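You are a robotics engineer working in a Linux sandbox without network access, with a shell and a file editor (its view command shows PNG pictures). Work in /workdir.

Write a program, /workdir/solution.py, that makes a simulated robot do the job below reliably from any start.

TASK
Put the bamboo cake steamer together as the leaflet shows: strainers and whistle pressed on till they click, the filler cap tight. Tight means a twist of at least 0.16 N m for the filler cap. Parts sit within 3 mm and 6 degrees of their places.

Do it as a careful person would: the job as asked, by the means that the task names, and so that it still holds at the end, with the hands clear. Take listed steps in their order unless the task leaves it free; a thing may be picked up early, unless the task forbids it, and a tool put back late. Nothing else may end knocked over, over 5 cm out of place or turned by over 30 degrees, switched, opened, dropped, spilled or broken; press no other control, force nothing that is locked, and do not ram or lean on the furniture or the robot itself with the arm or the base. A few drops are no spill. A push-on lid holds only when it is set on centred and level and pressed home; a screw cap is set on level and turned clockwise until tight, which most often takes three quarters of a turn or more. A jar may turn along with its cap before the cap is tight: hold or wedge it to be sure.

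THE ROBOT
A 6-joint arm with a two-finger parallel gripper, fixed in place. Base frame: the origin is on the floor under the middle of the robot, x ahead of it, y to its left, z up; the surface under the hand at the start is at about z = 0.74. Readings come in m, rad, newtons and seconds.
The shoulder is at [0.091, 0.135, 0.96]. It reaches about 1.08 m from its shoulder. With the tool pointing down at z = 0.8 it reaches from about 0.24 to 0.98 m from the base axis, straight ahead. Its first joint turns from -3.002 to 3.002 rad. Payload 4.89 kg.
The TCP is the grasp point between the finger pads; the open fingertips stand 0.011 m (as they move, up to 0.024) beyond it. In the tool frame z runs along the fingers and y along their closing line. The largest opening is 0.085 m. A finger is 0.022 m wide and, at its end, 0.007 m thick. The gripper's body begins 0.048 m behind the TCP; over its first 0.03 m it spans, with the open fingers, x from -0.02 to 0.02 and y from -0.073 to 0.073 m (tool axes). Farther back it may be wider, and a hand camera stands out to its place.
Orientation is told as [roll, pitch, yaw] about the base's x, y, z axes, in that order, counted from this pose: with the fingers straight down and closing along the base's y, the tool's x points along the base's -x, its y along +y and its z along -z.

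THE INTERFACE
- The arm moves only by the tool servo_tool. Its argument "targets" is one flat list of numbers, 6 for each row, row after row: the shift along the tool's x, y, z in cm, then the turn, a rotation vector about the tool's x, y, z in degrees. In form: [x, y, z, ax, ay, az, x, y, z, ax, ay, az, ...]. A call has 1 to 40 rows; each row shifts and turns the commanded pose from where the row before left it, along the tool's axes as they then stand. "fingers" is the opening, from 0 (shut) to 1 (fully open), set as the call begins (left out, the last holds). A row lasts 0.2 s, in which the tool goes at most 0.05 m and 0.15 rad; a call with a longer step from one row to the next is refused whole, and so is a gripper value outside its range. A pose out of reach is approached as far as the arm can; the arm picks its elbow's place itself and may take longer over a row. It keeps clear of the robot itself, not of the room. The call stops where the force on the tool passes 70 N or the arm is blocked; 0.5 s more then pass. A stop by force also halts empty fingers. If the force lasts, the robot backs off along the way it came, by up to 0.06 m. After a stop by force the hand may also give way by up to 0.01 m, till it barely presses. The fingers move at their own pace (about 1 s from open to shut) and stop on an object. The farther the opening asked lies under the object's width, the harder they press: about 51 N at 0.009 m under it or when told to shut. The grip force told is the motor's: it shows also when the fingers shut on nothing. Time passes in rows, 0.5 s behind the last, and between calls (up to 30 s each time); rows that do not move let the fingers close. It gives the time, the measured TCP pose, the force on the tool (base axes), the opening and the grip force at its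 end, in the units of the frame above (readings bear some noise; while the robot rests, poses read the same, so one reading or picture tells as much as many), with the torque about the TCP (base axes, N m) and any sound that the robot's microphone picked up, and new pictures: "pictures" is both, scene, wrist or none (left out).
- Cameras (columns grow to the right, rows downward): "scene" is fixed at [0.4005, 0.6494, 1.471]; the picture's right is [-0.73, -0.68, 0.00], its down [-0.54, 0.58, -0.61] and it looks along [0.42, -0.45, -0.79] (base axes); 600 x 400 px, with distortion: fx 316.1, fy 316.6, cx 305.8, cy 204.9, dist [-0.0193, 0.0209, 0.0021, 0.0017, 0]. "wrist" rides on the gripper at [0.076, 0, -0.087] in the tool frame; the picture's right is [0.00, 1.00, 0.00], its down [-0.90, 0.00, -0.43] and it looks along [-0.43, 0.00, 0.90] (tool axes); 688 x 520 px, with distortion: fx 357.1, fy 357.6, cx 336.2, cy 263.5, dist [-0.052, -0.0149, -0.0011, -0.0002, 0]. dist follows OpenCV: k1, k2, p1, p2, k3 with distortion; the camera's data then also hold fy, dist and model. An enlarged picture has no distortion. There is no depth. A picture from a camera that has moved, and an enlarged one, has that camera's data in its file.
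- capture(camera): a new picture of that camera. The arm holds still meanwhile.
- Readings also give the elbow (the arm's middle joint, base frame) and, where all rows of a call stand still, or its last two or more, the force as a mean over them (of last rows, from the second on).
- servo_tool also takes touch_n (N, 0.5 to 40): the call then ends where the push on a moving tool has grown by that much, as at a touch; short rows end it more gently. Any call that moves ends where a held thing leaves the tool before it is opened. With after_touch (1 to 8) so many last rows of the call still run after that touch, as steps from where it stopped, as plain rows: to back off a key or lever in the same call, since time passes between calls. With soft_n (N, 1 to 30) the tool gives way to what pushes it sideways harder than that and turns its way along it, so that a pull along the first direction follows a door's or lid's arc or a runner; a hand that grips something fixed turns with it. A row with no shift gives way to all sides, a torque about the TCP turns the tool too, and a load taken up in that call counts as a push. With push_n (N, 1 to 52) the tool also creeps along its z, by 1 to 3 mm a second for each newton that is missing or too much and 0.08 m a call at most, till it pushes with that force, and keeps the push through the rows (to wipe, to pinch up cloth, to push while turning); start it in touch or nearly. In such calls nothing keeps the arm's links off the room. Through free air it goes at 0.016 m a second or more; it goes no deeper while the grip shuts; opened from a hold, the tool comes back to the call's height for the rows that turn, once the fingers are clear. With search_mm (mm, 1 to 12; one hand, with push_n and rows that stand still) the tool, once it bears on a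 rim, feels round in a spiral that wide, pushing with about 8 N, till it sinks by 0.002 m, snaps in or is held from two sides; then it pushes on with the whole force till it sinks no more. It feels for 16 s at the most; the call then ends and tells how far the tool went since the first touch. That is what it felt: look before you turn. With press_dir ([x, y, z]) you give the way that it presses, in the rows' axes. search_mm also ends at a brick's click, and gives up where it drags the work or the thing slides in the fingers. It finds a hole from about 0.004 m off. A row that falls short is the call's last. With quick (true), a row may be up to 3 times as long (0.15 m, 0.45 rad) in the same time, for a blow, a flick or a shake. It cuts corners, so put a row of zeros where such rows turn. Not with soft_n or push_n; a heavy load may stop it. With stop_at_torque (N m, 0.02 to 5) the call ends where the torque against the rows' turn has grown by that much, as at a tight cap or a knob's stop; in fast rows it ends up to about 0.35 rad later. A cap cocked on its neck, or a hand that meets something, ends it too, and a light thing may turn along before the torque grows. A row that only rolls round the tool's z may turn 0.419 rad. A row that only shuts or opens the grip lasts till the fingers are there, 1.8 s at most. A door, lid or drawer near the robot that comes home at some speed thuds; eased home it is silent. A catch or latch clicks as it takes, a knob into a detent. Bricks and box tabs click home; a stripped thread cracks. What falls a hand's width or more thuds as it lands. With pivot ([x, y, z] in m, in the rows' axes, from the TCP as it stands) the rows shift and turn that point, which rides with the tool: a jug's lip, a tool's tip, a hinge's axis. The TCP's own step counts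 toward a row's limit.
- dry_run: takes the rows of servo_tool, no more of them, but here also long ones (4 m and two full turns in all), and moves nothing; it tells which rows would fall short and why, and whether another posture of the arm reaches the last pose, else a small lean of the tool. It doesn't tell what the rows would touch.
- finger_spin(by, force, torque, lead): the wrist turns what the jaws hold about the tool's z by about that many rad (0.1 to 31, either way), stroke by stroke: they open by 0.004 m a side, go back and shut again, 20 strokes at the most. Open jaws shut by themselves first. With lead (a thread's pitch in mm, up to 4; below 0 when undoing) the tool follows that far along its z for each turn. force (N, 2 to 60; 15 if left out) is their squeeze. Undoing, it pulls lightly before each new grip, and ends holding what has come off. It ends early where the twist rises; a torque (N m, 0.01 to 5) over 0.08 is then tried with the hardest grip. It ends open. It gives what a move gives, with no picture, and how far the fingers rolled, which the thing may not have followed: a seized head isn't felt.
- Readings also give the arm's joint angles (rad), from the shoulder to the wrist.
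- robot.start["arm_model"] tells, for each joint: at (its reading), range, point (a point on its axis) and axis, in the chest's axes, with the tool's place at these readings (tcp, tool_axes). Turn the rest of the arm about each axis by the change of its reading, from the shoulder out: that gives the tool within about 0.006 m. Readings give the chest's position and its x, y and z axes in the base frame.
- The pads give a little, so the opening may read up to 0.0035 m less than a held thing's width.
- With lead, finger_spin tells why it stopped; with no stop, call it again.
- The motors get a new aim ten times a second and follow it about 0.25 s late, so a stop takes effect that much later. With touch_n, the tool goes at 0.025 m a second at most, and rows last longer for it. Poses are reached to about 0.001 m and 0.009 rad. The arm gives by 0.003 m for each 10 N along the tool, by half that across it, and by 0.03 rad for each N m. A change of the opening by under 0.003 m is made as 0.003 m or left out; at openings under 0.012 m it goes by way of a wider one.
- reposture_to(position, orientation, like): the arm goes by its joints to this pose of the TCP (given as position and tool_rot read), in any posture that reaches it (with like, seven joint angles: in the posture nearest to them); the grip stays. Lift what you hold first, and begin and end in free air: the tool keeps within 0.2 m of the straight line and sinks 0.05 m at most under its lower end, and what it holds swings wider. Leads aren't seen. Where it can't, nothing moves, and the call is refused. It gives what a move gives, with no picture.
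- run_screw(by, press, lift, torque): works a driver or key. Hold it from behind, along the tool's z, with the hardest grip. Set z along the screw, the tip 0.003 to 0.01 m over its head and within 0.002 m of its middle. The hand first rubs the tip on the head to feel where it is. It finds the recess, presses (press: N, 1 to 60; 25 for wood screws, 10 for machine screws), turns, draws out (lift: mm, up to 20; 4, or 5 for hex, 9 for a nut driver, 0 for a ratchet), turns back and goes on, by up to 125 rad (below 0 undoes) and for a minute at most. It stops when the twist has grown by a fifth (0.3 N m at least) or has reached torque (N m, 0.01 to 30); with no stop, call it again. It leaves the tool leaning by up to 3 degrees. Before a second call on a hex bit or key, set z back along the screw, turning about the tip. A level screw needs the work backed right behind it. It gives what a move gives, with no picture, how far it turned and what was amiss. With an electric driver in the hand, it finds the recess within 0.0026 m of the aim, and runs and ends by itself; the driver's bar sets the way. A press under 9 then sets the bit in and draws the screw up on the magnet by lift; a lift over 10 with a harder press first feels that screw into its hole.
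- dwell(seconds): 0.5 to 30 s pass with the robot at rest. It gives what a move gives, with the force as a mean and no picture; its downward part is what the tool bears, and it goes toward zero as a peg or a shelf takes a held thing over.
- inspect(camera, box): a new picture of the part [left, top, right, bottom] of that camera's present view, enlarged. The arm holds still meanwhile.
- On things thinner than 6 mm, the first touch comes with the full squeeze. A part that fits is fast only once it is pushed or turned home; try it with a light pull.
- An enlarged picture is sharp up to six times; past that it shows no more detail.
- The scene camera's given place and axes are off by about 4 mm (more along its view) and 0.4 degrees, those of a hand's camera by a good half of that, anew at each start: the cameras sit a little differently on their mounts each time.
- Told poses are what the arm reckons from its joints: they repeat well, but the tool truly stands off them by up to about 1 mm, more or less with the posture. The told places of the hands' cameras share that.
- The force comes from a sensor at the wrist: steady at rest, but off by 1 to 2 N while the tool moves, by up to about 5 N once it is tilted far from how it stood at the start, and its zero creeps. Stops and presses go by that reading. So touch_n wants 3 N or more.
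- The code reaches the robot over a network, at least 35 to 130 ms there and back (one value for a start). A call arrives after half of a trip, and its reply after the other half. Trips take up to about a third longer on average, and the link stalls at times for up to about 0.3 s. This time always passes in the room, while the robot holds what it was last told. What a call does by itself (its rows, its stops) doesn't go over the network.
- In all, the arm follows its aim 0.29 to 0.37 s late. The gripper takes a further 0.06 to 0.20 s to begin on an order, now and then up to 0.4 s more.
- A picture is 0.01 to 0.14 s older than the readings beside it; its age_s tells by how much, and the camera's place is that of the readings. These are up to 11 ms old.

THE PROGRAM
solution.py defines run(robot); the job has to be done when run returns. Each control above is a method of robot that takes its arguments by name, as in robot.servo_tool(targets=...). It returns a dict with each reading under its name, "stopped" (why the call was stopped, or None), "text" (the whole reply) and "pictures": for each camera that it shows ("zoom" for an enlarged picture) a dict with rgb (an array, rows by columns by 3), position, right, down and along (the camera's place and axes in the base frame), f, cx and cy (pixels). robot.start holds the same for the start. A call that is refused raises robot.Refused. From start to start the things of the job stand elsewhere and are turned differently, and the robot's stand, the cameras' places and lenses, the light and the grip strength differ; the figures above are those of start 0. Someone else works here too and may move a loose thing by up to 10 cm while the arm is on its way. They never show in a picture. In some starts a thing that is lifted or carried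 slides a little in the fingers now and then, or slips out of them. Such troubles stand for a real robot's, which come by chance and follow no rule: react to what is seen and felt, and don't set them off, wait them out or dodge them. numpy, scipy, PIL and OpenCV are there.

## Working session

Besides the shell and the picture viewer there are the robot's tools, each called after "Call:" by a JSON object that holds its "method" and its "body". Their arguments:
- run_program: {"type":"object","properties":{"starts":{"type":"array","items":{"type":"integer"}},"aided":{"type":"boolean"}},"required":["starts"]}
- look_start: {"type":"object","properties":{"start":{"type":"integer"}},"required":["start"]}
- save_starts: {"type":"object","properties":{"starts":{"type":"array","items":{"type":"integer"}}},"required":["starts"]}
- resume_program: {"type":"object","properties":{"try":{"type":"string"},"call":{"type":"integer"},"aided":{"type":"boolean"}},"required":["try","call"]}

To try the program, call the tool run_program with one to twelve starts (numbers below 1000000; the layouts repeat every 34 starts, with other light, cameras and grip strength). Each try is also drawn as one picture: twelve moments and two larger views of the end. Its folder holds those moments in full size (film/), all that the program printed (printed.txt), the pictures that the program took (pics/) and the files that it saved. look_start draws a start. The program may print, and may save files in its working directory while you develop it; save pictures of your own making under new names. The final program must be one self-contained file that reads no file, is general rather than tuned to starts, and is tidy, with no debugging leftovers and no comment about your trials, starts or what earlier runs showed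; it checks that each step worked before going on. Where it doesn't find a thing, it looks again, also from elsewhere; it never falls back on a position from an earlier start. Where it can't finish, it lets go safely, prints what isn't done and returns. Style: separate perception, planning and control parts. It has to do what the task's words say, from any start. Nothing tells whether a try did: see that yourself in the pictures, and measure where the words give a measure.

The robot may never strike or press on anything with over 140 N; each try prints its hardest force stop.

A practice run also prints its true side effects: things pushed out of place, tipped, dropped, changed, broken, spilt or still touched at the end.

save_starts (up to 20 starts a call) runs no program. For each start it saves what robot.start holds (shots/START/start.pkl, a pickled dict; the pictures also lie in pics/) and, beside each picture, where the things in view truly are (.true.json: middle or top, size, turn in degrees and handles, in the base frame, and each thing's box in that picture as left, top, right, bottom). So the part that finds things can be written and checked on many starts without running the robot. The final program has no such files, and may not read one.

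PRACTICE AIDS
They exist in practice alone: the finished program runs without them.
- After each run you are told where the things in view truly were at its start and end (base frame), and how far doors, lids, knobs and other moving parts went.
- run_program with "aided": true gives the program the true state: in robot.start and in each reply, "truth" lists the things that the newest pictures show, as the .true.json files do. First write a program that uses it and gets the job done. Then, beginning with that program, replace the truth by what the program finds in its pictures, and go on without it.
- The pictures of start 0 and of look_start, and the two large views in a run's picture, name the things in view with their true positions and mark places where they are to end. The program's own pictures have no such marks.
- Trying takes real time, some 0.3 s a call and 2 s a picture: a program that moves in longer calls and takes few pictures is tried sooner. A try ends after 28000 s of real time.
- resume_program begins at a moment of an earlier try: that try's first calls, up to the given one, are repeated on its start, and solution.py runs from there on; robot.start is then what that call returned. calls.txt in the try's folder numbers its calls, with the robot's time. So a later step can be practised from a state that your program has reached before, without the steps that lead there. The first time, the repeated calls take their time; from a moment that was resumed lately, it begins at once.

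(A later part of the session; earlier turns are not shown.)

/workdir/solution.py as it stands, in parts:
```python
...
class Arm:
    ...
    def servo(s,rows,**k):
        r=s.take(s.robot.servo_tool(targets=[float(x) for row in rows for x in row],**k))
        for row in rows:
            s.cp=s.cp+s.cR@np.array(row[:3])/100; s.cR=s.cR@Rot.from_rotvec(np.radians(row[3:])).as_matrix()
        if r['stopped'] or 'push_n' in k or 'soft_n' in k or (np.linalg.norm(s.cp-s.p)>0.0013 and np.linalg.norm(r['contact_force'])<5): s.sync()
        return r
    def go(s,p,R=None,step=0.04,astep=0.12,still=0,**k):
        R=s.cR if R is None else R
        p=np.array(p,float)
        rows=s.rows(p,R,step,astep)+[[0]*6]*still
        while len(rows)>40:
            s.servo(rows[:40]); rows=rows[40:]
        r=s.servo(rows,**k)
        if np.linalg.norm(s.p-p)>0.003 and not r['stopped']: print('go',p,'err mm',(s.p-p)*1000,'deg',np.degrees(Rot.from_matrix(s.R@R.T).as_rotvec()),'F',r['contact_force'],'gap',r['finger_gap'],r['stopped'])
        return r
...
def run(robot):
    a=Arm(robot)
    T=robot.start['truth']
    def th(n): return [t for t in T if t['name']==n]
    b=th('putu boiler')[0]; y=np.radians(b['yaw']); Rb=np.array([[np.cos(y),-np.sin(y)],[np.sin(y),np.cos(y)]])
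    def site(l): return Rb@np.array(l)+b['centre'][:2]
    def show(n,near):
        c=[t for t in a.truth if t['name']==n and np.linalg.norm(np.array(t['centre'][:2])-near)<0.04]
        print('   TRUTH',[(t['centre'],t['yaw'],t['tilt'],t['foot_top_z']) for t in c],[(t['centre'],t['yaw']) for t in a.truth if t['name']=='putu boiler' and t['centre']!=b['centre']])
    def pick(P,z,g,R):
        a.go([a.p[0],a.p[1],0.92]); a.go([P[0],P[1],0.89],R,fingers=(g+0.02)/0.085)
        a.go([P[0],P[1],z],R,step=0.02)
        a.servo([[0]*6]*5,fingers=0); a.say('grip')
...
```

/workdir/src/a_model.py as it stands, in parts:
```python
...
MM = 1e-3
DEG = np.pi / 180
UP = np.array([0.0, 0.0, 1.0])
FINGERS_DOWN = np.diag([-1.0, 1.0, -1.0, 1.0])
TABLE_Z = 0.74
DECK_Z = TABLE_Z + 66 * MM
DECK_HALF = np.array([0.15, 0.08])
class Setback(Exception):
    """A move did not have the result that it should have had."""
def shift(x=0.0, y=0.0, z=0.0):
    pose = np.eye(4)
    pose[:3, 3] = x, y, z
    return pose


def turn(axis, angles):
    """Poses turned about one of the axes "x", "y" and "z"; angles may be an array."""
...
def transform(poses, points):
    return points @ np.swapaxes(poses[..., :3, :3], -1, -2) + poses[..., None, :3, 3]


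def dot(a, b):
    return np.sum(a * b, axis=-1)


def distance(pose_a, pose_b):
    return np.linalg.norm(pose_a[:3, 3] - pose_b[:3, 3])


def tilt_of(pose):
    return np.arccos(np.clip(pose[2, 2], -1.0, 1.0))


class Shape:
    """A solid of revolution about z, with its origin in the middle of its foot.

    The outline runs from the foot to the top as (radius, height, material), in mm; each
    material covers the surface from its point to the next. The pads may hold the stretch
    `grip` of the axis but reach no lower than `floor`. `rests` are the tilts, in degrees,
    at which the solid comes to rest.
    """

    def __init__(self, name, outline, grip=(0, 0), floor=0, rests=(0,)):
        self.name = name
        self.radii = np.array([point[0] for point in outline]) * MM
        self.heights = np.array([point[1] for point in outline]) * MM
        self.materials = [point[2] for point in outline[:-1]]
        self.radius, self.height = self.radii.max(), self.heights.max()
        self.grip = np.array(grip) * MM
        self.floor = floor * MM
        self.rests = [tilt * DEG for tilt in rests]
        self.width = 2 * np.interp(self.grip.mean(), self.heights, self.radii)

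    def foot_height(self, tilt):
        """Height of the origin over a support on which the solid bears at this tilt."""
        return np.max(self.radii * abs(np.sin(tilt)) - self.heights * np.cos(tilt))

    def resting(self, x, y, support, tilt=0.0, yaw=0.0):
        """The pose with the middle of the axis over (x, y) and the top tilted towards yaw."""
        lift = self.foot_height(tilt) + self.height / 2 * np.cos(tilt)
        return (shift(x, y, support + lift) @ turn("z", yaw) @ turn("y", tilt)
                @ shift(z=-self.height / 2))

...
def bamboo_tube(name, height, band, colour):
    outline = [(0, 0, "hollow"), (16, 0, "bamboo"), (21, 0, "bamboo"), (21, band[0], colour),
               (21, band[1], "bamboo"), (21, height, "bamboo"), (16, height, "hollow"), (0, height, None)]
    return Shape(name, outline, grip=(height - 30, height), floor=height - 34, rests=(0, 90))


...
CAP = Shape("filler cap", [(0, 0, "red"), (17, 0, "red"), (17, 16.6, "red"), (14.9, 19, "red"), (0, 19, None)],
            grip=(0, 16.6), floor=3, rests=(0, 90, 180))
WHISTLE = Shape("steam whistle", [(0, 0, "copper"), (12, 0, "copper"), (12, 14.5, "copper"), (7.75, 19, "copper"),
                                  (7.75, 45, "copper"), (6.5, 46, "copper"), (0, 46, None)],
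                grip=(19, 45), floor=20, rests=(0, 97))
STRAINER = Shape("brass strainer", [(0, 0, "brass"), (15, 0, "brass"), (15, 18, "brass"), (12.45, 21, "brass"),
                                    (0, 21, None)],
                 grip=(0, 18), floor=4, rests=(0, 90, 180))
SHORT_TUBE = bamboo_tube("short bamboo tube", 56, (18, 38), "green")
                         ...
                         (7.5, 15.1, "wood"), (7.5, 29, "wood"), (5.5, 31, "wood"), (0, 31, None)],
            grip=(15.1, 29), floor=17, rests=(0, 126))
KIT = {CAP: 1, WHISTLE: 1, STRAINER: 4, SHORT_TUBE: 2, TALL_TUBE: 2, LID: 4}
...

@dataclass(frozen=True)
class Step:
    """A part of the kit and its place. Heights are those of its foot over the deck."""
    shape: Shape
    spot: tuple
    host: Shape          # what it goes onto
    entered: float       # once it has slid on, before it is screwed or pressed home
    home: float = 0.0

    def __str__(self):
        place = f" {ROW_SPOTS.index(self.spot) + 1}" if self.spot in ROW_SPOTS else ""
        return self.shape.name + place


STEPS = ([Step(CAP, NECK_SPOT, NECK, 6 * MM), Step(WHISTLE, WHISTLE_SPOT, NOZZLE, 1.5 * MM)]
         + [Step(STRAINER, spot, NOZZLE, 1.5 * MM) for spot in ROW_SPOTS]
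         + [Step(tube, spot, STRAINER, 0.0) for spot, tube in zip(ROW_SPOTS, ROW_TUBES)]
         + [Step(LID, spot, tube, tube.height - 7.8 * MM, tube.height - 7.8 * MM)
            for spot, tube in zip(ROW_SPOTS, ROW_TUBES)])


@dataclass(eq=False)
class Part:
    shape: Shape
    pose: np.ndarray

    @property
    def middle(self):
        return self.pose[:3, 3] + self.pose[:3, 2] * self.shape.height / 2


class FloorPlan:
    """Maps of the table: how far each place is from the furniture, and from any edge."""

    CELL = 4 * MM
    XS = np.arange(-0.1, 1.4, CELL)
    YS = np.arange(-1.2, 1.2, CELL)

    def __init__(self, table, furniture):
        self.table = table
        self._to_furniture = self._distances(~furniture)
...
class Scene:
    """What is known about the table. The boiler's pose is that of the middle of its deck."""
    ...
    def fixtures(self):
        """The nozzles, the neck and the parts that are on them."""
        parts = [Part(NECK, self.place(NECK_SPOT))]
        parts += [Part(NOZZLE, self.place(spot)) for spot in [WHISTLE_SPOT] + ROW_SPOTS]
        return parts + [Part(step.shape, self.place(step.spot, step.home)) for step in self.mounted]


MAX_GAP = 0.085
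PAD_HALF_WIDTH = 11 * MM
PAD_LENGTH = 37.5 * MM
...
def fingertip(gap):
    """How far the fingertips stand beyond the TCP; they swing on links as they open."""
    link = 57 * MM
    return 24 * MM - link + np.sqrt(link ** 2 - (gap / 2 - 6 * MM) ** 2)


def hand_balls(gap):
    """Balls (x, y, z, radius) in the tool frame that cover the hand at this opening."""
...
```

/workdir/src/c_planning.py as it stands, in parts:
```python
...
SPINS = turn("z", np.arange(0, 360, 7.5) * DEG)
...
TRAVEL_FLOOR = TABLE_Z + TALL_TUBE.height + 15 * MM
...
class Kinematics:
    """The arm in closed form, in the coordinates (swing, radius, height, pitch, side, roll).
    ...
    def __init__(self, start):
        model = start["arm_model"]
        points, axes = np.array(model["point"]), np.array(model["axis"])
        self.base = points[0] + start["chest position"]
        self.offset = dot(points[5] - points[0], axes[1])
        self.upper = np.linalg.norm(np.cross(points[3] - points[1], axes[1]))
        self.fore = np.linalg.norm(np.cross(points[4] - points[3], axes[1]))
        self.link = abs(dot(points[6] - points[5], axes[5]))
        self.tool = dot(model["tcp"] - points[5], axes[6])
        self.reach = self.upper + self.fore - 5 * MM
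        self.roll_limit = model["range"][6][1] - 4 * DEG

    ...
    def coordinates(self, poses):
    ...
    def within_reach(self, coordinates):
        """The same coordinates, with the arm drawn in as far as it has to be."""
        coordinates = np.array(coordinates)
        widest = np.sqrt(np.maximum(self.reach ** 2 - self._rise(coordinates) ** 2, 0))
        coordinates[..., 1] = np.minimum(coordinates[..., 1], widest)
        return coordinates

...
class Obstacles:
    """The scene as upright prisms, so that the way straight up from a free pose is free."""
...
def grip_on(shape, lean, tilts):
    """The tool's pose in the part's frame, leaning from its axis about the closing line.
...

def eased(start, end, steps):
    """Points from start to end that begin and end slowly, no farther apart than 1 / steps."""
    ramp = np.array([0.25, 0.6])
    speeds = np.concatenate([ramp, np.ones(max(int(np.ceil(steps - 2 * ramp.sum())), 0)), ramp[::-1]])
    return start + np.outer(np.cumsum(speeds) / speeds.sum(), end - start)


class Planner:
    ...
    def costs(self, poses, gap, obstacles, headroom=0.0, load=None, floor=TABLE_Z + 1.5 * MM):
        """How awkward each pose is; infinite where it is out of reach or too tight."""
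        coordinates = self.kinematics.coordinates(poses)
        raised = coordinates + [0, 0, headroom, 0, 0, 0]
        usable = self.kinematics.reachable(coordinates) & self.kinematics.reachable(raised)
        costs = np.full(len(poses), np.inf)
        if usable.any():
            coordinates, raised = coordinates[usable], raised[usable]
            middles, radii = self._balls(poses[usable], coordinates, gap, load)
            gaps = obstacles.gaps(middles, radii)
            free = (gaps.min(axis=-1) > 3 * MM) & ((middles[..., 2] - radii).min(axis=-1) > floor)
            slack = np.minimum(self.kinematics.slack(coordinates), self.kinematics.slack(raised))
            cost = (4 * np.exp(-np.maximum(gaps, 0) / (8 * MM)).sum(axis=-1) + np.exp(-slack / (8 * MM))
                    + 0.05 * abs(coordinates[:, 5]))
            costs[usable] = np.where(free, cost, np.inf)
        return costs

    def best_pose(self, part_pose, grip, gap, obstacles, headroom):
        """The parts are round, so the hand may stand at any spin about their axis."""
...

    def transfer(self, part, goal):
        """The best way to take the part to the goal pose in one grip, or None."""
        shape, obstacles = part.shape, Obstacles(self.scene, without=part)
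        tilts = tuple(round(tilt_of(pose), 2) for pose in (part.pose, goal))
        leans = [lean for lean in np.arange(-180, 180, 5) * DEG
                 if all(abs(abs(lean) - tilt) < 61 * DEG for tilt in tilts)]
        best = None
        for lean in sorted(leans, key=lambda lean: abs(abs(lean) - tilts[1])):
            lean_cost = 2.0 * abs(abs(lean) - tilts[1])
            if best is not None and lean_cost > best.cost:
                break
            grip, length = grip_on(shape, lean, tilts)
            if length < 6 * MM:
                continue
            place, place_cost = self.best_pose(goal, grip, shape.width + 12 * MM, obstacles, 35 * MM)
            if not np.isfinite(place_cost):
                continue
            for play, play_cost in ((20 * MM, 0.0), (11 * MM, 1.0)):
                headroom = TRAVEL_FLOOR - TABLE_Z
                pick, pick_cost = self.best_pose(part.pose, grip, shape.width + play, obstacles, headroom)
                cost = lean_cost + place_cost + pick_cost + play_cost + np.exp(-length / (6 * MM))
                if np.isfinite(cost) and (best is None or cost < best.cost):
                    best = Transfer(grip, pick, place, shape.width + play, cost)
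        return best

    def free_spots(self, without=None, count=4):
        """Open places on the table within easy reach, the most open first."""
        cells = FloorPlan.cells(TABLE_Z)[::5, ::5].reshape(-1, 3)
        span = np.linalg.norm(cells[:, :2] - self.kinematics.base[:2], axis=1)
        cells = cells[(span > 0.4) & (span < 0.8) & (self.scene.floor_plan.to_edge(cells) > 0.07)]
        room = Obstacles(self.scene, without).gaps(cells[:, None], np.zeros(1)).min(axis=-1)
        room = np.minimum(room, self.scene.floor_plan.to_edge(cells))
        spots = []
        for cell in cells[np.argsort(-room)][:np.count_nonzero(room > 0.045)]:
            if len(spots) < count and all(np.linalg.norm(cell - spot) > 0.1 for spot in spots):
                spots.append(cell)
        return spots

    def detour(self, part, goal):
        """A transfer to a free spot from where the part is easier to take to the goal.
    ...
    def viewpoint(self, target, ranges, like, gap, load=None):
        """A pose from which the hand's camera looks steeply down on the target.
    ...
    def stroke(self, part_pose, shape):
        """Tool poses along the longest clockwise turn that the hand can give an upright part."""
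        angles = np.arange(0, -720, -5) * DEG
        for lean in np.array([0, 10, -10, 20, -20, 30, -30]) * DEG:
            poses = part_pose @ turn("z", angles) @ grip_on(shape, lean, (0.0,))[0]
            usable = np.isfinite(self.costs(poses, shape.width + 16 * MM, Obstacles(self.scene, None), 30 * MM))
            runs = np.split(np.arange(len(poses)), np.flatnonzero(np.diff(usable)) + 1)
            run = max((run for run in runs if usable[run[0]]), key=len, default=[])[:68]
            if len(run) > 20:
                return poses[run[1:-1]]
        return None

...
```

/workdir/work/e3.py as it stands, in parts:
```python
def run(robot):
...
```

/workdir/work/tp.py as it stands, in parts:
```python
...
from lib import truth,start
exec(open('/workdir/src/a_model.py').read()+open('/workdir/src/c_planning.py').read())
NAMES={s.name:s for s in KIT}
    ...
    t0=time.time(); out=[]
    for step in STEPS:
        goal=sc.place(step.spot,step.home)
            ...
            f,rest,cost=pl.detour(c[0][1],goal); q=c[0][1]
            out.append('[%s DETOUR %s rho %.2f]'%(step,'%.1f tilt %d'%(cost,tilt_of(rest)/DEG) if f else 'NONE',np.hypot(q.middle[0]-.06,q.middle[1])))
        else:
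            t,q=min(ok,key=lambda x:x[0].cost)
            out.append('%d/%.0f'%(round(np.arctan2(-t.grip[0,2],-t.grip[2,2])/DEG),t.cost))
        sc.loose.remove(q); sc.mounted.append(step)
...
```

```bash
cd /workdir/src && python3 - <<'EOF'
import re
s=open('a_model.py').read()
s=s.replace('''    material covers the surface from its point to the next. The pads may hold the stretch
    `grip` of the axis but reach no lower than `floor`. `rests` are the tilts, in degrees,
    at which the solid comes to rest.
    """

    def __init__(self, name, outline, grip=(0, 0), floor=0, rests=(0,)):''','''    material covers the surface from its point to the next. Each of `holds` is a stretch of
    the axis that the pads may bear on and the lowest they may then reach: (from, to, floor).
    `rests` are the tilts, in degrees, at which the solid comes to rest.
    """

    def __init__(self, name, outline, holds=(), rests=(0,)):''')
s=s.replace('''        self.grip = np.array(grip) * MM
        self.floor = floor * MM
        self.rests = [tilt * DEG for tilt in rests]
        self.width = 2 * np.interp(self.grip.mean(), self.heights, self.radii)
''','''        self.holds = [tuple(np.array(hold) * MM) for hold in holds]
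        self.rests = [tilt * DEG for tilt in rests]

    def width(self, hold):
        return 2 * np.interp((hold[0] + hold[1]) / 2, self.heights, self.radii)
''')
s=s.replace("grip=(height - 30, height), floor=height - 34,","holds=[(height - 30, height, height - 34)],")
s=s.replace("grip=(0, 16.6), floor=3,","holds=[(0, 16.6, 3)],")
s=s.replace("grip=(19, 45), floor=20,","holds=[(19, 45, 20), (0, 14.5, 3)],")
s=s.replace("grip=(0, 18), floor=4,","holds=[(0, 18, 4)],")
s=s.replace("grip=(15.1, 29), floor=17,","holds=[(15.1, 29, 17)],")
open('a_model.py','w').write(s)

s=open('c_planning.py').read()
a=s.index('@dataclass\nclass Transfer'); b=s.index('def eased(')
s=s[:a]+'''@dataclass
class Grip:
    """The tool's pose in the frame of a part, and the part's width between the pads."""
    pose: np.ndarray
    width: float
    cost: float = 0.0


@dataclass
class Transfer:
    """A way to move a part in one grip, with the tool's poses at the start and at the goal."""
    grip: Grip
    pick: np.ndarray
    place: np.ndarray
    opening: float
    cost: float


@lru_cache(maxsize=None)
def side_grip(shape, hold, lean, tilts):
    """A grip across the axis, leaning from it about the closing line, or None.

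    The pads get as long a hold as they can while they stay off the support with the part
    resting at each of the tilts.
    """
    attitude, width = turn("y", lean) @ FINGERS_DOWN, shape.width(hold)
    tip = fingertip(width)
    x, z = np.meshgrid(np.arange(-35, 35.1, 0.5) * MM, np.arange(hold[0] - 0.03, hold[1] + 0.03, 0.5 * MM))
    tcps = np.stack([x.ravel(), np.zeros(x.size), z.ravel()], axis=-1)
    pad = np.array([(side * PAD_HALF_WIDTH, 0, along) for side in (-1, 1) for along in (tip, tip - PAD_LENGTH)])
    corners = transform(attitude, pad)
    allowed = np.full(len(tcps), True)
    if min(tilts) < 60 * DEG or hold[2] > 5 * MM:
        allowed &= tcps[:, 2] + corners[:, 2].min() >= hold[2]
    for tilt in tilts:
        up = np.array([np.copysign(np.sin(tilt), lean), 0, np.cos(tilt)])
        allowed &= tcps @ up + (corners @ up).min() + shape.foot_height(tilt) >= 2.5 * MM
    tcps = tcps[allowed]
    if not len(tcps):
        return None
    on_pad = (np.outer(np.linspace(hold[0], hold[1], 20), UP) - tcps[:, None]) @ attitude[:3, :3]
    inside = np.minimum.reduce([PAD_HALF_WIDTH - abs(on_pad[..., 0]), tip - on_pad[..., 2],
                                on_pad[..., 2] - tip + PAD_LENGTH])
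    lengths = np.clip(inside / (3 * MM), 0, 1).mean(axis=1) * (hold[1] - hold[0])
    best = np.argmax(lengths + 0.05 * np.maximum(inside, 0).mean(axis=1))
    if lengths[best] < 6 * MM:
        return None
    cost = 2 * abs(abs(lean) - tilts[-1]) + 3 * np.exp(-lengths[best] / (8 * MM))
    return Grip(shift(*tcps[best]) @ attitude, width, cost)


def end_grip(shape):
    """A grip on both ends of a lying part."""
    pose = shift(fingertip(shape.height) - 3 * MM, 0, shape.height / 2) @ turn("y", np.pi / 2)
    return Grip(pose @ turn("z", np.pi / 2) @ FINGERS_DOWN, shape.height, 3.0)


def grips(shape, tilts):
    """The grips in which a part may go from the first tilt to the second, the best first."""
    leans = [lean * DEG for lean in range(-180, 180, 5)
             if all(abs(abs(lean * DEG) - tilt) < 61 * DEG for tilt in tilts)]
    found = [side_grip(shape, hold, lean, tilts) for hold in shape.holds for lean in leans]
    if all(abs(np.cos(tilt)) < 0.2 for tilt in tilts) and shape.height < MAX_GAP - 25 * MM:
        found.append(end_grip(shape))
    return sorted(filter(None, found), key=lambda grip: grip.cost)


'''+s[b:]
a=s.index('    def transfer(self'); b=s.index('    def free_spots')
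s=s[:a]+'''    def transfer(self, part, goal):
        """The best way to take the part to the goal pose in one grip, or None."""
        obstacles, best = Obstacles(self.scene, without=part), None
        for grip in grips(part.shape, tuple(round(tilt_of(pose), 2) for pose in (part.pose, goal))):
            if best is not None and grip.cost > best.cost:
                break
            place, place_cost = self.best_pose(goal, grip.pose, grip.width + 12 * MM, obstacles, 35 * MM)
            for play, play_cost in ((20 * MM, 0.0), (11 * MM, 1.0)) if np.isfinite(place_cost) else ():
                opening = grip.width + play
                pick, pick_cost = self.best_pose(part.pose, grip.pose, opening, obstacles, TRAVEL_FLOOR - TABLE_Z)
                cost = grip.cost + place_cost + pick_cost + play_cost
                if np.isfinite(cost) and (best is None or cost < best.cost):
                    best = Transfer(grip, pick, place, opening, cost)
        return best

'''+s[b:]
s=s.replace('''            poses = part_pose @ turn("z", angles) @ grip_on(shape, lean, (0.0,))[0]
            usable = np.isfinite(self.costs(poses, shape.width + 16 * MM, Obstacles(self.scene, None), 30 * MM))''','''            grip = side_grip(shape, shape.holds[0], lean, (0.0,))
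            poses = part_pose @ turn("z", angles) @ grip.pose
            usable = np.isfinite(self.costs(poses, grip.width + 16 * MM, Obstacles(self.scene), 30 * MM))''')
s=s.replace("run = max((run for run in runs if usable[run[0]]), key=len, default=[])[:68]","run = max((run for run in runs if usable[run[0]]), key=len, default=[])")
open('c_planning.py','w').write(s)
s=open('../work/tp.py').read()
s=s.replace("out.append('%d/%.0f'%(round(np.arctan2(-t.grip[0,2],-t.grip[2,2])/DEG),t.cost))","g=t.grip.pose; out.append('%d/%.0f'%(round(np.arctan2(-g[0,2],-g[2,2])/DEG),t.cost)+('w%d'%(t.grip.width*1000) if step.shape is WHISTLE else ''))")
s=s.replace("'%.1f tilt %d'%(cost,tilt_of(rest)/DEG)","'%.1f tilt %d w%d'%(cost,tilt_of(rest)/DEG,f.grip.width*1000)")
s=s.replace("for step in STEPS:","for step in STEPS[:2]:")
open('../work/tp.py','w').write(s)
EOF
cd /workdir; python3 work/tp.py $(seq 0 33)
```

```text
0 0/3 (S330,0) [steam whistle DETOUR 3.4 tilt 97 w15 rho 0.82] 1.5s
1 0/3 (S330,0) [steam whistle DETOUR 3.7 tilt 97 w24 rho 0.72] 2.0s
2 0/3 (S335,0) [steam whistle DETOUR 4.2 tilt 97 w15 rho 0.73] 3.4s
3 15/4 (S330,0) [steam whistle DETOUR 5.3 tilt 97 w24 rho 0.85] 5.5s
4 0/3 (S330,0) 55/4w15 0.1s
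5 0/3 (S330,0) [steam whistle DETOUR 3.7 tilt 97 w15 rho 0.69] 1.8s
6 0/3 (S335,0) [steam whistle DETOUR 3.7 tilt 97 w15 rho 0.54] 2.1s
7 0/3 (S330,0) [steam whistle DETOUR 6.1 tilt 97 w24 rho 0.69] 6.3s
8 10/4 (S330,0) -60/5w15 0.1s
9 0/3 (S330,0) -60/5w15 0.1s
10 -15/4 (S120,20) -60/7w15 0.1s
11 0/3 (S330,0) -40/3w15 0.1s
12 0/3 (S330,0) -40/3w15 0.1s
13 0/3 (S330,0) -40/3w15 0.1s
14 15/4 (S330,0) 50/5w15 0.1s
15 20/4 (S330,0) -40/3w15 0.1s
16 10/3 (S330,0) [steam whistle DETOUR 3.4 tilt 97 w15 rho 0.79] 1.2s
17 15/4 (S330,0) 50/4w15 0.1s
18 -25/7 (S330,0) -55/4w15 0.1s
19 -5/3 (S335,0) [steam whistle DETOUR 3.6 tilt 97 w15 rho 0.63] 1.7s
20 0/3 (S335,0) -45/4w15 0.1s
21 0/3 (S330,0) [steam whistle DETOUR 3.6 tilt 97 w15 rho 0.79] 1.7s
22 -5/3 (S335,0) 55/4w15 0.1s
23 0/3 (S330,0) 60/7w15 0.1s
24 -5/3 (S330,0) 60/6w15 0.1s
25 -5/3 (S335,0) [steam whistle DETOUR 3.4 tilt 97 w15 rho 0.48] 1.3s
26 5/6 (S335,0) [steam whistle DETOUR 3.7 tilt 97 w24 rho 0.83] 2.2s
27 0/3 (S330,0) 60/5w15 0.1s
28 15/4 (S330,0) 60/6w15 0.1s
29 -- -55/4w15 0.0s
30 15/5 (S330,0) 60/4w15 0.1s
31 0/3 (S330,0) -60/5w15 0.1s
32 10/3 (S330,0) [steam whistle DETOUR 10.0 tilt 97 w46 rho 0.91] 5.6s
33 0/3 (S335,0) -55/4w15 0.1s
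```

```bash
cd /workdir/src && cat > b_perception.py <<'EOF'

# ======================================================================================
# Perception
# ======================================================================================


class View:
    """A picture of the hand's camera, with the pose that it was taken from."""

    def __init__(self, picture, tool, gap, mount_error):
        self.rgb = picture["rgb"]
        self.tool, self.gap = tool, gap
        self.told = np.eye(4)
        self.told[:3] = np.column_stack([picture[key] for key in ("right", "down", "along", "position")])
        self.told[:3, :3] = Rotation.from_matrix(self.told[:3, :3]).as_matrix()
        self.pose = self.told @ mount_error
        self.focal = np.array([picture["f"], picture.get("fy", picture["f"])])
        self.centre = np.array([picture["cx"], picture["cy"]])
        self.lens = np.array(picture.get("dist", np.zeros(5)))

    def project(self, points):
        local = (points - self.pose[:3, 3]) @ self.pose[:3, :3]
        plane = np.clip(local[..., :2] / np.maximum(local[..., 2:], MM), -1.5, 1.5)
        x, y, (k1, k2, p1, p2) = plane[..., 0], plane[..., 1], self.lens[:4]
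        r2 = np.minimum(x * x + y * y, 2.0)
        radial = 1 + k1 * r2 + k2 * r2 * r2
        bent = np.stack([x * radial + 2 * p1 * x * y + p2 * (r2 + 2 * x * x),
                         y * radial + 2 * p2 * x * y + p1 * (r2 + 2 * y * y)], axis=-1)
        return bent * self.focal + self.centre


class Eyes:
    def __init__(self, start):
        self.mount_error = np.eye(4)

    def view(self, picture, tool, gap):
        return View(picture, tool, gap, self.mount_error)

    def table_seen(self, views):
        cells = FloorPlan.cells(TABLE_Z)
        table = np.zeros(cells.shape[:2], bool)
        for view in views:
            logs = np.log(cv2.GaussianBlur(view.rgb, (0, 0), 1.0) + 10.0)
            a, b = logs[..., 0] - logs[..., 1], logs[..., 2] - logs[..., 1]
            mask = ((a < -0.1) & (b < 0.03) & (b > -0.3) & (logs[..., 1] > np.log(55))).astype(np.uint8)
            mask[310:] = 0
            pixels = view.project(cells).astype(np.float32)
            table |= cv2.remap(mask, pixels[..., 0], pixels[..., 1], cv2.INTER_NEAREST) > 0
        table = cv2.morphologyEx(table.astype(np.uint8), cv2.MORPH_OPEN, np.ones((5, 5)))
        count, labels, stats, _ = cv2.connectedComponentsWithStats(table)
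        return labels == 1 + np.argmax(stats[1:, cv2.CC_STAT_AREA])

EOF
cat > d_control.py <<'EOF'

# ======================================================================================
# Control
# ======================================================================================

MAX_ROWS = 40


class Arm:
    """Turns poses into servo rows and keeps track of where the arm aims and what it feels."""

    def __init__(self, robot):
        self.robot = robot
        self._note(robot.start)
        self.aim = self.pose
        self.tare()

    def _note(self, reply):
        self.reply = reply
        self.pose = shift(*reply["position"])
        self.pose[:3, :3] = Rotation.from_euler("xyz", reply["tool_rot"]).as_matrix() @ FINGERS_DOWN[:3, :3]
        self.gap = reply["finger_gap"]

    def tare(self):
        """Takes the present force and torque, with the hand free and at rest, for zero."""
        self._force_zero = np.array(self.reply["contact_force"])
        self._torque_zero = np.array(self.reply["moment"])

    @property
    def force(self):
        return self.reply["contact_force"] - self._force_zero

    def twist_about(self, point):
        """The clockwise twist that the hand gives about an upright axis through the point."""
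        return (self.reply["moment"] - self._torque_zero + np.cross(self.pose[:3, 3] - point, self.force))[2]

    @property
    def clicked(self):
        return any(sound in str(self.reply.get("heard", "")) for sound in ("snap", "click"))

    def follow(self, poses, opening=None, rest=0, **options):
        """Goes through the poses, one a row, then rests. Returns why it stopped short, if it did."""
        poses = list(poses)
        poses += [poses[-1] if poses else self.aim] * rest
        if opening is not None:
            options["fingers"] = float(np.clip(opening / MAX_GAP, 0, 1))
        for first in range(0, len(poses), MAX_ROWS):
            chain = np.array([self.aim] + poses[first:first + MAX_ROWS])
            steps = np.linalg.inv(chain[:-1]) @ chain[1:]
            rows = np.hstack([steps[:, :3, 3] * 100, Rotation.from_matrix(steps[:, :3, :3]).as_rotvec() / DEG])
            self._note(self.robot.servo_tool(targets=rows.round(5).ravel().tolist(), **options))
            stopped = self.reply["stopped"]
            astray = distance(self.pose, chain[-1]) > 1.3 * MM and np.linalg.norm(self.force) < 5
            self.aim = self.pose if stopped or astray or "push_n" in options else chain[-1]
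            if stopped:
                return stopped
        return None

    def slide(self, goal, step=0.02, **options):
        """Goes straight to the goal, by at most `step` a row."""
        start = self.aim
        swing = Rotation.from_matrix(start[:3, :3].T @ goal[:3, :3]).as_rotvec()
        count = max(int(np.ceil(max(distance(start, goal) / step, np.linalg.norm(swing) / 0.12))), 1)
        shares = np.arange(1, count + 1)[:, None] / count
        poses = np.tile(np.eye(4), (count, 1, 1))
        poses[:, :3, :3] = start[:3, :3] @ Rotation.from_rotvec(shares * swing).as_matrix()
        poses[:, :3, 3] = start[:3, 3] + shares * (goal[:3, 3] - start[:3, 3])
        return self.follow(poses, **options)

    def rise(self, height, **options):
        return self.slide(shift(z=height) @ self.aim, **options)

    def set_fingers(self, opening):
        self.follow([], opening, rest=4)

    def bear_down(self, newtons, poses=(), rest=3, **options):
        """Pushes straight down with this force, however the tool leans."""
        down = (-UP @ self.aim[:3, :3]).round(4).tolist()
        return self.follow(poses, rest=rest, push_n=newtons, press_dir=down, **options)

    def ease_off(self):
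        """Takes the load off whatever the hand bears on."""
        for _ in range(4):
            if self.force[2] < 2.5:
                break
            self.rise(self.force[2] * 0.3 * MM, rest=1)
        self.aim = self.pose

    def picture(self):
        return self.robot.capture(camera="wrist")["pictures"]["wrist"]

    def close_up(self, box):
        return self.robot.inspect(camera="wrist", box=box)["pictures"]["zoom"]

EOF
cat > e_job.py <<'EOF'

# ======================================================================================
# The job
# ======================================================================================

TIGHT = 0.24             # N m; half as much again as the job asks for
TRIES = 6
SURVEY_HEIGHT = TABLE_Z + 0.38
SURVEY_RINGS = [  # reach of the TCP, pitch and roll of the tool, angle between pictures, ground covered
    (0.52, 0.0, 0.0, 36 * DEG, (0.35, 0.75)),
    (0.80, 22 * DEG, 168 * DEG, 27 * DEG, (0.75, 1.1)),
]


class Job:
    def __init__(self, robot):
        self.arm = Arm(robot)
        self.eyes = Eyes(robot.start)
        self.scene = Scene()
        self.kinematics = Kinematics(robot.start)
        self.planner = Planner(self.kinematics, self.scene)
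        self.load = None     # the part in the hand, with its pose in the tool frame
        self.grip = None

    # ---- moving and looking -------------------------------------------------------------

    def travel(self, goal, opening=None):
        route = self.planner.route(self.arm.aim, goal, max(self.arm.gap, opening or 0), self.load)
        stopped = self.arm.follow(route, opening, rest=2)
        if stopped or distance(self.arm.pose, goal) > 5 * MM:
            raise Setback(f"the hand did not arrive: {stopped}")
        self.arm.tare()

    def look(self):
        return self.eyes.view(self.arm.picture(), self.arm.pose, self.arm.gap)

    def look_at(self, target, ranges, like=None, opening=None):
        like = self.arm.aim if like is None else like
        pose = self.planner.viewpoint(target, ranges, like, opening or self.arm.gap, self.load)
        if pose is None:
            raise Setback("there is no place to look from")
        self.travel(pose, opening)
        return self.look()

    def sweep(self):
        """Pictures of the whole table: sector by sector, as far as the table is seen to go."""
        kinematics = self.kinematics
        here = kinematics.coordinates(self.arm.aim)
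        here[2:5] = SURVEY_HEIGHT, 0.0, 0.0
        self.travel(kinematics.poses(kinematics.within_reach(here)), MAX_GAP)
        views = [self.look()]
        cells = FloorPlan.cells(TABLE_Z)[..., :2] - kinematics.base[:2]
        span, bearing = np.linalg.norm(cells, axis=-1), np.arctan2(cells[..., 1], cells[..., 0])
        for reach, pitch, roll, spacing, (near, far) in SURVEY_RINGS:
            pending = list(np.arange(-4, 5) * spacing)
            while True:
                table = self.eyes.table_seen(views) & (span > near) & (span < far)
                ahead = [angle for angle in pending if np.count_nonzero(abs(bearing[table] - angle) < spacing / 2) > 150]
                if not ahead:
                    break
                angle = min(ahead, key=lambda angle: abs(angle - np.arctan2(*self.arm.aim[1::-1, 3])))
                pending.remove(angle)
                radius = (np.sqrt(reach ** 2 - kinematics.offset ** 2) - kinematics.link * np.cos(pitch)
                          - kinematics.tool * np.sin(pitch))
                swing = angle - np.arcsin(kinematics.offset / reach)
                self.travel(kinematics.poses([swing, radius, SURVEY_HEIGHT, pitch, 0.0, roll]))
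                views.append(self.look())
        return views

    def survey(self):
        views = self.sweep()
        self.eyes.read_scene(views, self.scene)
        return views

    def calibrate(self):
        """Looks at the boiler from all round, to find both it and the camera's true place."""
        views = []
        for roll, reach in ((160, 0.30), (80, 0.24), (0, 0.34), (0, 0.22), (-80, 0.24), (-160, 0.24)):
            like = self.kinematics.coordinates(self.scene.boiler @ FINGERS_DOWN)
            like[5] = roll * DEG
            views.append(self.look_at(self.scene.boiler[:3, 3], (reach, 0.4), self.kinematics.poses(like)))
        self.eyes.calibrate(views, self.scene)

    # ---- picking up and putting down ----------------------------------------------------

    def hover_over(self, pose, gap):
        """The pose straight above this one at which the hand is clear of all loose parts."""
        balls = hand_balls(gap)
        lowest = (transform(pose, balls[:, :3])[:, 2] - balls[:, 3]).min()
        return shift(z=max(TRAVEL_FLOOR - lowest, 0.0)) @ pose

    def pick_up(self, part, goal, transfer):
        for _ in range(4):
            self.travel(self.hover_over(transfer.pick, transfer.opening), transfer.opening)
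            before = part.pose
            self.eyes.update_around(self.look(), part, self.scene)
            if distance(part.pose, before) < 6 * MM and dot(part.pose[:3, 2], before[:3, 2]) > np.cos(10 * DEG):
                transfer = self.planner.adjusted(transfer, part, before)
                if transfer is not None:
                    break
            transfer = self.planner.transfer(part, goal)
            if transfer is None:
                raise Setback(f"the {part.shape.name} can no longer be gripped")
        else:
            raise Setback(f"the {part.shape.name} is never where it was")
        hover = self.hover_over(transfer.pick, transfer.opening)
        self.arm.slide(hover, rest=1)
        if self.arm.slide(transfer.pick, step=5 * MM, touch_n=5, rest=1):
            self.arm.slide(hover)
            raise Setback(f"the hand met something on its way down to the {part.shape.name}")
        self.arm.set_fingers(0.0)
        if abs(self.arm.gap - transfer.grip.width) > 3.5 * MM:
            self.arm.set_fingers(max(transfer.opening, self.arm.gap + 8 * MM))
            self.arm.slide(hover)
            raise Setback(f"the fingers did not close on the {part.shape.name}")
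        self.scene.loose.remove(part)
        self.grip, self.load = transfer.grip, Part(part.shape, np.linalg.inv(transfer.grip.pose))
        self.arm.slide(hover, step=0.015)
        self.check_hold()
        return transfer

    def check_hold(self):
        if abs(self.arm.gap - self.grip.width) > 3.5 * MM:
            raise Setback(f"the {self.load.shape.name} has slipped out of the fingers")

    def let_go(self, clear_of):
        """Opens the fingers a little and lifts the hand until it is over the height `clear_of`."""
        self.arm.ease_off()
        self.arm.set_fingers(self.grip.width + 12 * MM)
        self.load = None
        self.withdraw(clear_of)

    def withdraw(self, clear_of):
        balls = hand_balls(self.arm.gap)
        lowest = (transform(self.arm.aim, balls[:, :3])[:, 2] - balls[:, 3]).min()
        start = self.kinematics.coordinates(self.arm.aim)
        end = start + [0, 0, max(clear_of + 8 * MM - lowest, 0.0), 0, 0, 0]
        self.arm.follow(self.kinematics.poses(self.kinematics.within_reach(
            eased(start, end, (end[2] - start[2]) / 0.012))))

    def put_down(self, rest, place):
        shape = self.load.shape
        self.travel(shift(z=TRAVEL_FLOOR - TABLE_Z) @ place)
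        self.check_hold()
        self.arm.slide(shift(z=0.012) @ place)
        self.arm.slide(shift(z=-4 * MM) @ place, step=1.2 * MM, touch_n=3)
        self.let_go(TRAVEL_FLOOR)
        self.scene.loose.append(Part(shape, rest))

    def fetch(self, step):
        """Takes the handiest part for this step, by way of a free spot if it lies awkwardly."""
        for _ in range(4):
            goal = self.scene.place(step.spot, step.home)
            parts = [part for part in self.scene.loose if part.shape is step.shape]
            if not parts:
                raise Setback(f"no {step.shape.name} is in sight")
            direct = [(self.planner.transfer(part, goal), part) for part in parts]
            transfer, part = min(direct, key=lambda option: option[0].cost if option[0] else np.inf)
            if transfer is None or transfer.cost > 5.5:
                first, rest, cost = self.planner.detour(part, goal)
                if first is not None and (transfer is None or cost < transfer.cost):
                    self.put_down(rest, self.pick_up(part, rest, first).place)
                    continue
            if transfer is None:
                raise Setback(f"there is no way to grip the {step.shape.name}")
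            return self.pick_up(part, goal, transfer)
        raise Setback(f"the {step.shape.name} could not be brought into a handy place")

    # ---- fitting ------------------------------------------------------------------------

    def foot_height(self):
        """How high the foot of the held part is over the deck."""
        return (self.arm.pose @ self.load.pose)[2, 3] - DECK_Z

    def slide_on(self, step, place):
        """Sets the held part on its host and lets it down as far as it goes by a light push."""
        target = self.scene.place(step.spot, step.host.height)
        view = self.look_at(target[:3, 3], (0.18, 0.21, 0.25, 0.3), like=place)
        self.check_hold()
        self.eyes.update_boiler(view, self.scene, step)
        self.load = self.eyes.held_part(view, self.load)
        place = self.planner.placing(self.scene.place(step.spot, step.home), self.load, self.grip.width, place)
        over_rim = shift(z=step.host.height - step.home + 7 * MM) @ place
        self.travel(shift(z=0.02) @ over_rim)
        self.check_hold()
        self.arm.slide(over_rim, step=0.01, rest=1)
        self.arm.tare()
        self.arm.slide(shift(z=step.entered - step.home - 3 * MM) @ place, step=1.0 * MM, touch_n=4)
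        if self.foot_height() > step.entered + 2.5 * MM:
            self.arm.bear_down(9, search_mm=5)
        if self.foot_height() > step.entered + 2.5 * MM:
            self.arm.slide(over_rim)
            raise Setback(f"the {step} did not slide on")

    def press_home(self, step):
        """Presses on the part's top with the shut fingertips, harder and harder, until it clicks."""
        top = self.scene.place(step.spot, step.home + step.shape.height)
        press = self.planner.pressing(top)
        self.travel(shift(z=0.02) @ press, 0.0)
        self.arm.slide(shift(z=7 * MM) @ press, step=0.005, rest=3)
        self.arm.tare()
        self.arm.slide(shift(z=-3 * MM) @ press, step=1.0 * MM, touch_n=4)
        clicked = False
        for newtons in (12, 22, 32, 42, 52):
            self.arm.bear_down(newtons)
            clicked = self.arm.clicked
            if clicked:
                break
        self.arm.ease_off()
        self.withdraw(top[2, 3] + 0.01)
        return clicked

    def screw_tight(self, step):
        axis = self.scene.place(step.spot)
        stroke = self.planner.stroke(axis, CAP)
        opening = self.grip.width + 16 * MM
        self.arm.bear_down(6)
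        self.let_go(DECK_Z + step.entered + CAP.height)
        self.scene.mounted.append(step)
        height = step.entered
        self.travel(shift(z=0.035) @ stroke[0], opening)
        for _ in range(16):
            poses = shift(z=max(height, 1.5 * MM)) @ stroke
            self.arm.slide(poses[0], step=5 * MM, touch_n=6, rest=1)
            self.arm.tare()
            self.arm.set_fingers(0.0)
            began = self.arm.pose[2, 3]
            stopped = self.arm.bear_down(5, poses[1:], rest=0, stop_at_torque=0.12)
            height -= began - self.arm.pose[2, 3]
            for _ in range(12 if stopped else 0):
                if self.arm.twist_about(axis[:3, 3]) >= TIGHT:
                    self.let_go(DECK_Z + CAP.height + 0.01)
                    return
                self.arm.follow([axis @ turn("z", -1.5 * DEG) @ np.linalg.inv(axis) @ self.arm.aim], rest=1)
            self.arm.ease_off()
            self.arm.set_fingers(opening)
            now = np.argmin(np.linalg.norm(stroke[:, :3, :3] - self.arm.aim[:3, :3], axis=(1, 2)))
            self.arm.follow((shift(z=max(height, 1.5 * MM) + 2 * MM) @ stroke)[now::-1])
        raise Setback("the filler cap does not get tight")

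    def mount(self, step):
        transfer = self.fetch(step)
        self.slide_on(step, transfer.place)
        if step.shape is CAP:
            self.screw_tight(step)
        else:
            self.let_go(DECK_Z + step.entered + step.shape.height)
            self.scene.mounted.append(step)
            self.press_home(step)
        self.look_at(self.scene.place(step.spot, step.home + step.shape.height)[:3, 3], (0.2, 0.25, 0.3), opening=0.05)

    def recover(self):
        if self.load is not None and abs(self.arm.gap - self.grip.width) < 3.5 * MM:
            spot = self.planner.free_spots()[0]
            rest = self.load.shape.resting(*spot)
            place, _ = self.planner.best_pose(rest, np.linalg.inv(self.load.pose), self.grip.width + 12 * MM,
                                              Obstacles(self.scene), 0.1)
            self.put_down(rest, place)
        self.load = None
        self.survey()

    def run(self):
        self.survey()
        self.calibrate()
        for step in STEPS:
            for _ in range(2):
                try:
                    self.mount(step)
                    break
                except Setback as setback:
                    print(f"{step}: {setback}")
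                    self.recover()
        self.sweep()


def run(robot):
    Job(robot).run()
EOF
python3 - <<'EOF'
s=open('c_planning.py').read()
a=s.index('    def free_spots')
s=s[:a]+'''    def adjusted(self, transfer, part, before):
        """The same transfer for a part that was found a little off; None if it is no longer free."""
        motion = shift(*(part.pose[:3, 3] - before[:3, 3]))
        if 20 * DEG < tilt_of(before) < 160 * DEG:
            motion = part.pose @ np.linalg.inv(before)
        pick = motion @ transfer.pick
        if np.isfinite(self.costs(pick[None], transfer.opening, Obstacles(self.scene, without=part))[0]):
            return Transfer(transfer.grip, pick, transfer.place, transfer.opening, transfer.cost)
        return None

    def placing(self, goal, load, width, like):
        """The tool's pose that brings the held part to the goal, as much as may be like the one given."""
        poses = goal @ SPINS @ np.linalg.inv(load.pose)
        costs = self.costs(poses, width + 12 * MM, Obstacles(self.scene), 35 * MM)
        costs += np.linalg.norm(poses[:, :3, :3] - like[:3, :3], axis=(1, 2))
        if not np.isfinite(costs.min()):
            raise Setback(f"the {load.shape.name} cannot be set down as it is held")
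        return poses[np.argmin(costs)]

    def pressing(self, top):
        """The most upright pose in which the shut fingertips bear on the middle of a part's top."""
        for lean in np.array([0, 4, -4, 8, -8, 12, -12, 16, -16, 24, -24]) * DEG:
            grip = turn("y", lean) @ FINGERS_DOWN @ shift(np.sign(lean) * PAD_HALF_WIDTH, 0, -fingertip(0.0))
            pose, cost = self.best_pose(shift(z=5 * MM) @ top, grip, 0.0, Obstacles(self.scene), 0.02)
            if np.isfinite(cost):
                return shift(z=-5 * MM) @ pose
        raise Setback("there is no room to press")

'''+s[a:]
open('c_planning.py','w').write(s)
EOF
cat > z_dev.py <<'EOF'


# ---------------------------------------------------------------- development only
import pickle, time, traceback, sys
np.set_printoptions(precision=4, suppress=True, linewidth=200)
NAMES = {s.name: s for s in KIT}
LOG = open('log.txt', 'w')
def say(*a):
    print(*a, file=LOG, flush=True)
def true_pose(t):
    s = NAMES[t['name']]
    return shift(*t['centre']) @ turn('z', t['yaw'] * DEG) @ turn('y', t['tilt'] * DEG) @ shift(z=-s.height / 2)

class Spy:
    def __init__(s, robot):
        s.robot = robot; s.start = robot.start; s.Refused = robot.Refused; s.n = 0; s.rec = []; s.truth = robot.start.get('truth'); s.job = None; s.known = {}
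    def __getattr__(s, name):
        def call(**k):
            r = getattr(s.robot, name)(**k); s.n += 1
            f = sys._getframe(1); stack = []
            while f and f.f_code.co_name != 'run':
                stack.append(f.f_code.co_name); f = f.f_back
            where = '<'.join(x for x in stack if x not in ('follow', 'picture', 'look', 'wrapped', 'mount'))
            if name == 'servo_tool':
                opts = {a: (round(b, 3) if isinstance(b, float) else b) for a, b in k.items() if a not in ('targets', 'press_dir')}
                say(s.n, 't%.0f' % r['t'], where, len(k['targets']) // 6, opts or '', 'p', np.array(r['position']), 'F', np.round(r['contact_force'], 1), 'M', np.round(r['moment'], 2), 'gap', r['finger_gap'],
                    ('STOP ' + r['stopped'][:70]) if r['stopped'] else '', ('HEARD %s' % r['heard']) if 'heard' in r else '', 'OUT OF REACH' if 'out of reach' in r['text'] else '')
            if r.get('pictures'):
                if r.get('truth') is not None: s.truth = r['truth']
                j = s.job
                s.rec.append(dict(n=s.n, where=where, truth=r.get('truth'), tool=j.arm.pose, gap=j.arm.gap, cams=list(r['pictures']), boiler=j.scene.boiler, mounted=[STEPS.index(m) for m in j.scene.mounted],
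                                  load=None if j.load is None else (j.load.shape.name, j.load.pose), loose=[(p.shape.name, p.pose) for p in j.scene.loose], err=j.eyes.mount_error))
                say(s.n, 'PIC', where)
            return r
        return call

def stub(spy):
    def things(): return [t for t in spy.truth if t['name'] in NAMES]
    seen = []
    look0 = Job.look
    def look(job):
        v = look0(job); v.truth = spy.truth; return v
    Job.look = look
    def boiler(view, scene):
        for t in view.truth:
            if t['name'] == 'putu boiler':
                b = shift(t['centre'][0], t['centre'][1], DECK_Z) @ turn('z', t['yaw'] * DEG)
                if scene.boiler is not None and distance(b, scene.boiler) > 0.0005: say('   BOILER MOVED', (b - scene.boiler)[:2, 3])
                scene.boiler = b
    def read_scene(eyes, views, scene):
        for v in views: boiler(v, scene)
        all_ = {(t['name'], tuple(t['centre'])): t for v in views for t in v.truth if t['name'] in NAMES}
        fixed = scene.fixtures()
        scene.loose[:] = []
        for t in all_.values():
            p = Part(NAMES[t['name']], true_pose(t))
            if any(f.shape is p.shape and distance(f.pose, p.pose) < 0.01 for f in fixed + scene.loose): continue
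            scene.loose.append(p)
        table = eyes.table_seen(views).astype(np.uint8)
        cells = FloorPlan.cells(TABLE_Z)
        local = abs((cells[..., :2] - scene.boiler[:2, 3]) @ scene.boiler[:2, :2]) - DECK_HALF
        table[local.max(axis=-1) < 0.04] = 1
        for p in scene.loose: table[np.linalg.norm(cells[..., :2] - p.middle[:2], axis=-1) < 0.04] = 1
        cs, _ = cv2.findContours(table, cv2.RETR_EXTERNAL, cv2.CHAIN_APPROX_NONE)
        hull = np.zeros_like(table); cv2.fillConvexPoly(hull, cv2.convexHull(np.vstack(cs)), 1)
        filled = np.zeros_like(table); cv2.drawContours(filled, cs, -1, 1, -1)
        span = np.hypot(cells[..., 0] - 0.06, cells[..., 1])
        fur = (filled == 0) & (span > 0.75)
        fur = cv2.morphologyEx(fur.astype(np.uint8), cv2.MORPH_OPEN, np.ones((7, 7))) > 0
        scene.floor_plan = FloorPlan(filled > 0, fur)
        cv2.imwrite('plan.png', np.dstack([filled * 120, table * 120, fur.astype(np.uint8) * 200]))
        say('   SCENE', len(views), 'views', [(p.shape.name, np.round(p.middle, 3).tolist(), round(tilt_of(p.pose) / DEG)) for p in scene.loose])
    def update_around(eyes, view, part, scene):
        c = [t for t in view.truth if t['name'] == part.shape.name and t['centre'][2] < 0.8]
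        others = [p for p in scene.loose if p is not part]
        c = [t for t in c if not any(np.linalg.norm(p.middle - t['centre']) < 0.01 for p in others)]
        if not c: raise Setback('not seen')
        t = min(c, key=lambda t: np.linalg.norm(part.middle - t['centre']))
        if np.linalg.norm(part.middle - t['centre']) > 0.002: say('   PART MOVED', part.shape.name, part.middle, t['centre'], t['tilt'], t['yaw'])
        tilt = min(part.shape.rests, key=lambda r: abs(r - t['tilt'] * DEG))
        part.pose = part.shape.resting(*t['centre'][:2], TABLE_Z, tilt, t['yaw'] * DEG)
    def held_part(eyes, view, load):
        w = view.tool @ load.pose; mid = Part(load.shape, w).middle
        c = [t for t in view.truth if t['name'] == load.shape.name]
        if c:
            t = min(c, key=lambda t: np.linalg.norm(mid - t['centre']))
            d = (t['centre'] - mid) @ view.tool[:3, :3]
            say('   IN HAND', load.shape.name, 'off mm', np.round(d * 1000, 1), 'tilt', t['tilt'], 'expected', round(tilt_of(w) / DEG, 1), 'SLID' if np.linalg.norm(d) > 0.002 else '')
            if 0.002 < np.linalg.norm(d) < 0.03: return Part(load.shape, shift(d[0], 0, d[2]) @ load.pose)
        return load
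    Eyes.read_scene = read_scene; Eyes.update_around = update_around; Eyes.held_part = held_part
    Eyes.calibrate = lambda eyes, views, scene: None
    Eyes.update_boiler = lambda eyes, view, scene, step: boiler(view, scene)

def run(robot):
    spy = Spy(robot); t0 = time.time()
    if STUB: stub(spy)
    job = spy.job = Job(spy)
    mount0 = Job.mount
    def mount(job, step):
        say('=====', step); mount0(job, step)
        if spy.truth:
            goal = Part(step.shape, job.scene.place(step.spot, step.home)).middle
            c = [t for t in spy.truth if t['name'] == step.shape.name]
            t = min(c, key=lambda t: np.linalg.norm(goal - t['centre']))
            say('   RESULT', step, np.round((t['centre'] - goal) * 1000, 1), 'tilt', t['tilt'], t['foot_top_z'])
    Job.mount = mount
    try:
        job.run()
    except Exception:
        print(traceback.format_exc()[-1200:])
    finally:
        pickle.dump(spy.rec, open('rec.pkl', 'wb'))
        print('calls', spy.n, 'pics', len(spy.rec), 'real %.0f' % (time.time() - t0), 'cpu %.0f' % time.process_time())
EOF
cat > /workdir/build.sh <<'EOF'
#!/bin/bash
# build.sh final | dev | stub
cd /workdir
cat src/a_model.py src/b_perception.py src/c_planning.py src/d_control.py src/e_job.py > solution.py
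if [ "$1" = stub ]; then echo "STUB = True" >> solution.py; cat src/z_dev.py >> solution.py; fi
if [ "$1" = dev ]; then echo "STUB = False" >> solution.py; cat src/z_dev.py >> solution.py; fi
python3 -c "import solution" && wc -l solution.py; rm -f log.txt
EOF
chmod +x /workdir/build.sh; /workdir/build.sh stub
```

```text
1169 solution.py
```

Call:
{"method": "run_program", "body": {"starts": [11], "aided": true}}

```text
start 11: the program ran to its end; ended at 1115 s after 477 calls; force stops 0; side effects: none; picture: runs/009_start11/film.png
truly, at the start (base frame, m): putu boiler middle [0.854, 0.267, 0.779], turned 103.0 degrees; short bamboo tube middle [0.883, 0.606, 0.768], turned 33.0 degrees; tube lid middle [0.525, 0.44, 0.755], turned 82.0 degrees; short bamboo tube middle [0.589, 0.313, 0.768], turned -110.0 degrees; tube lid middle [0.57, 0.222, 0.755], turned -149.0 degrees; tall bamboo tube middle [0.882, 0.49, 0.78], turned 10.0 degrees; tube lid middle [0.702, 0.372, 0.755], turned 4.0 degrees; tall bamboo tube middle [0.77, 0.469, 0.78], turned -90.0 degrees; tube lid middle [0.882, 0.044, 0.755], turned 5.0 degrees; brass strainer middle [0.729, 0.532, 0.75], turned -108.0 degrees; brass strainer middle [0.758, -0.004, 0.75], turned 101.0 degrees; brass strainer middle [0.681, 0.432, 0.75], turned -107.0 degrees; brass strainer middle [0.49, 0.12, 0.75], turned -130.0 degrees; filler cap middle [0.68, 0.591, 0.749], turned -42.0 degrees; steam whistle middle [0.614, -0.018, 0.751], turned -176.0 degrees
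truly, at the end (base frame, m): putu boiler middle [0.853, 0.267, 0.779], turned 103.0 degrees; short bamboo tube middle [0.895, 0.241, 0.834], turned -82.0 degrees; tube lid middle [0.895, 0.241, 0.869], turned -17.0 degrees; short bamboo tube middle [0.911, 0.173, 0.834], turned 162.0 degrees; tube lid middle [0.912, 0.172, 0.869], turned -145.0 degrees; tall bamboo tube middle [0.863, 0.377, 0.846], turned 56.0 degrees; tube lid middle [0.864, 0.377, 0.893], turned -122.0 degrees; tall bamboo tube middle [0.879, 0.309, 0.846], turned 133.0 degrees; tube lid middle [0.879, 0.308, 0.893], turned -10.0 degrees; filler cap middle [0.825, 0.188, 0.816], turned 8.0 degrees; steam whistle middle [0.793, 0.325, 0.829], turned -167.0 degrees
calls 477 pics 68 real 1233 cpu 7
```

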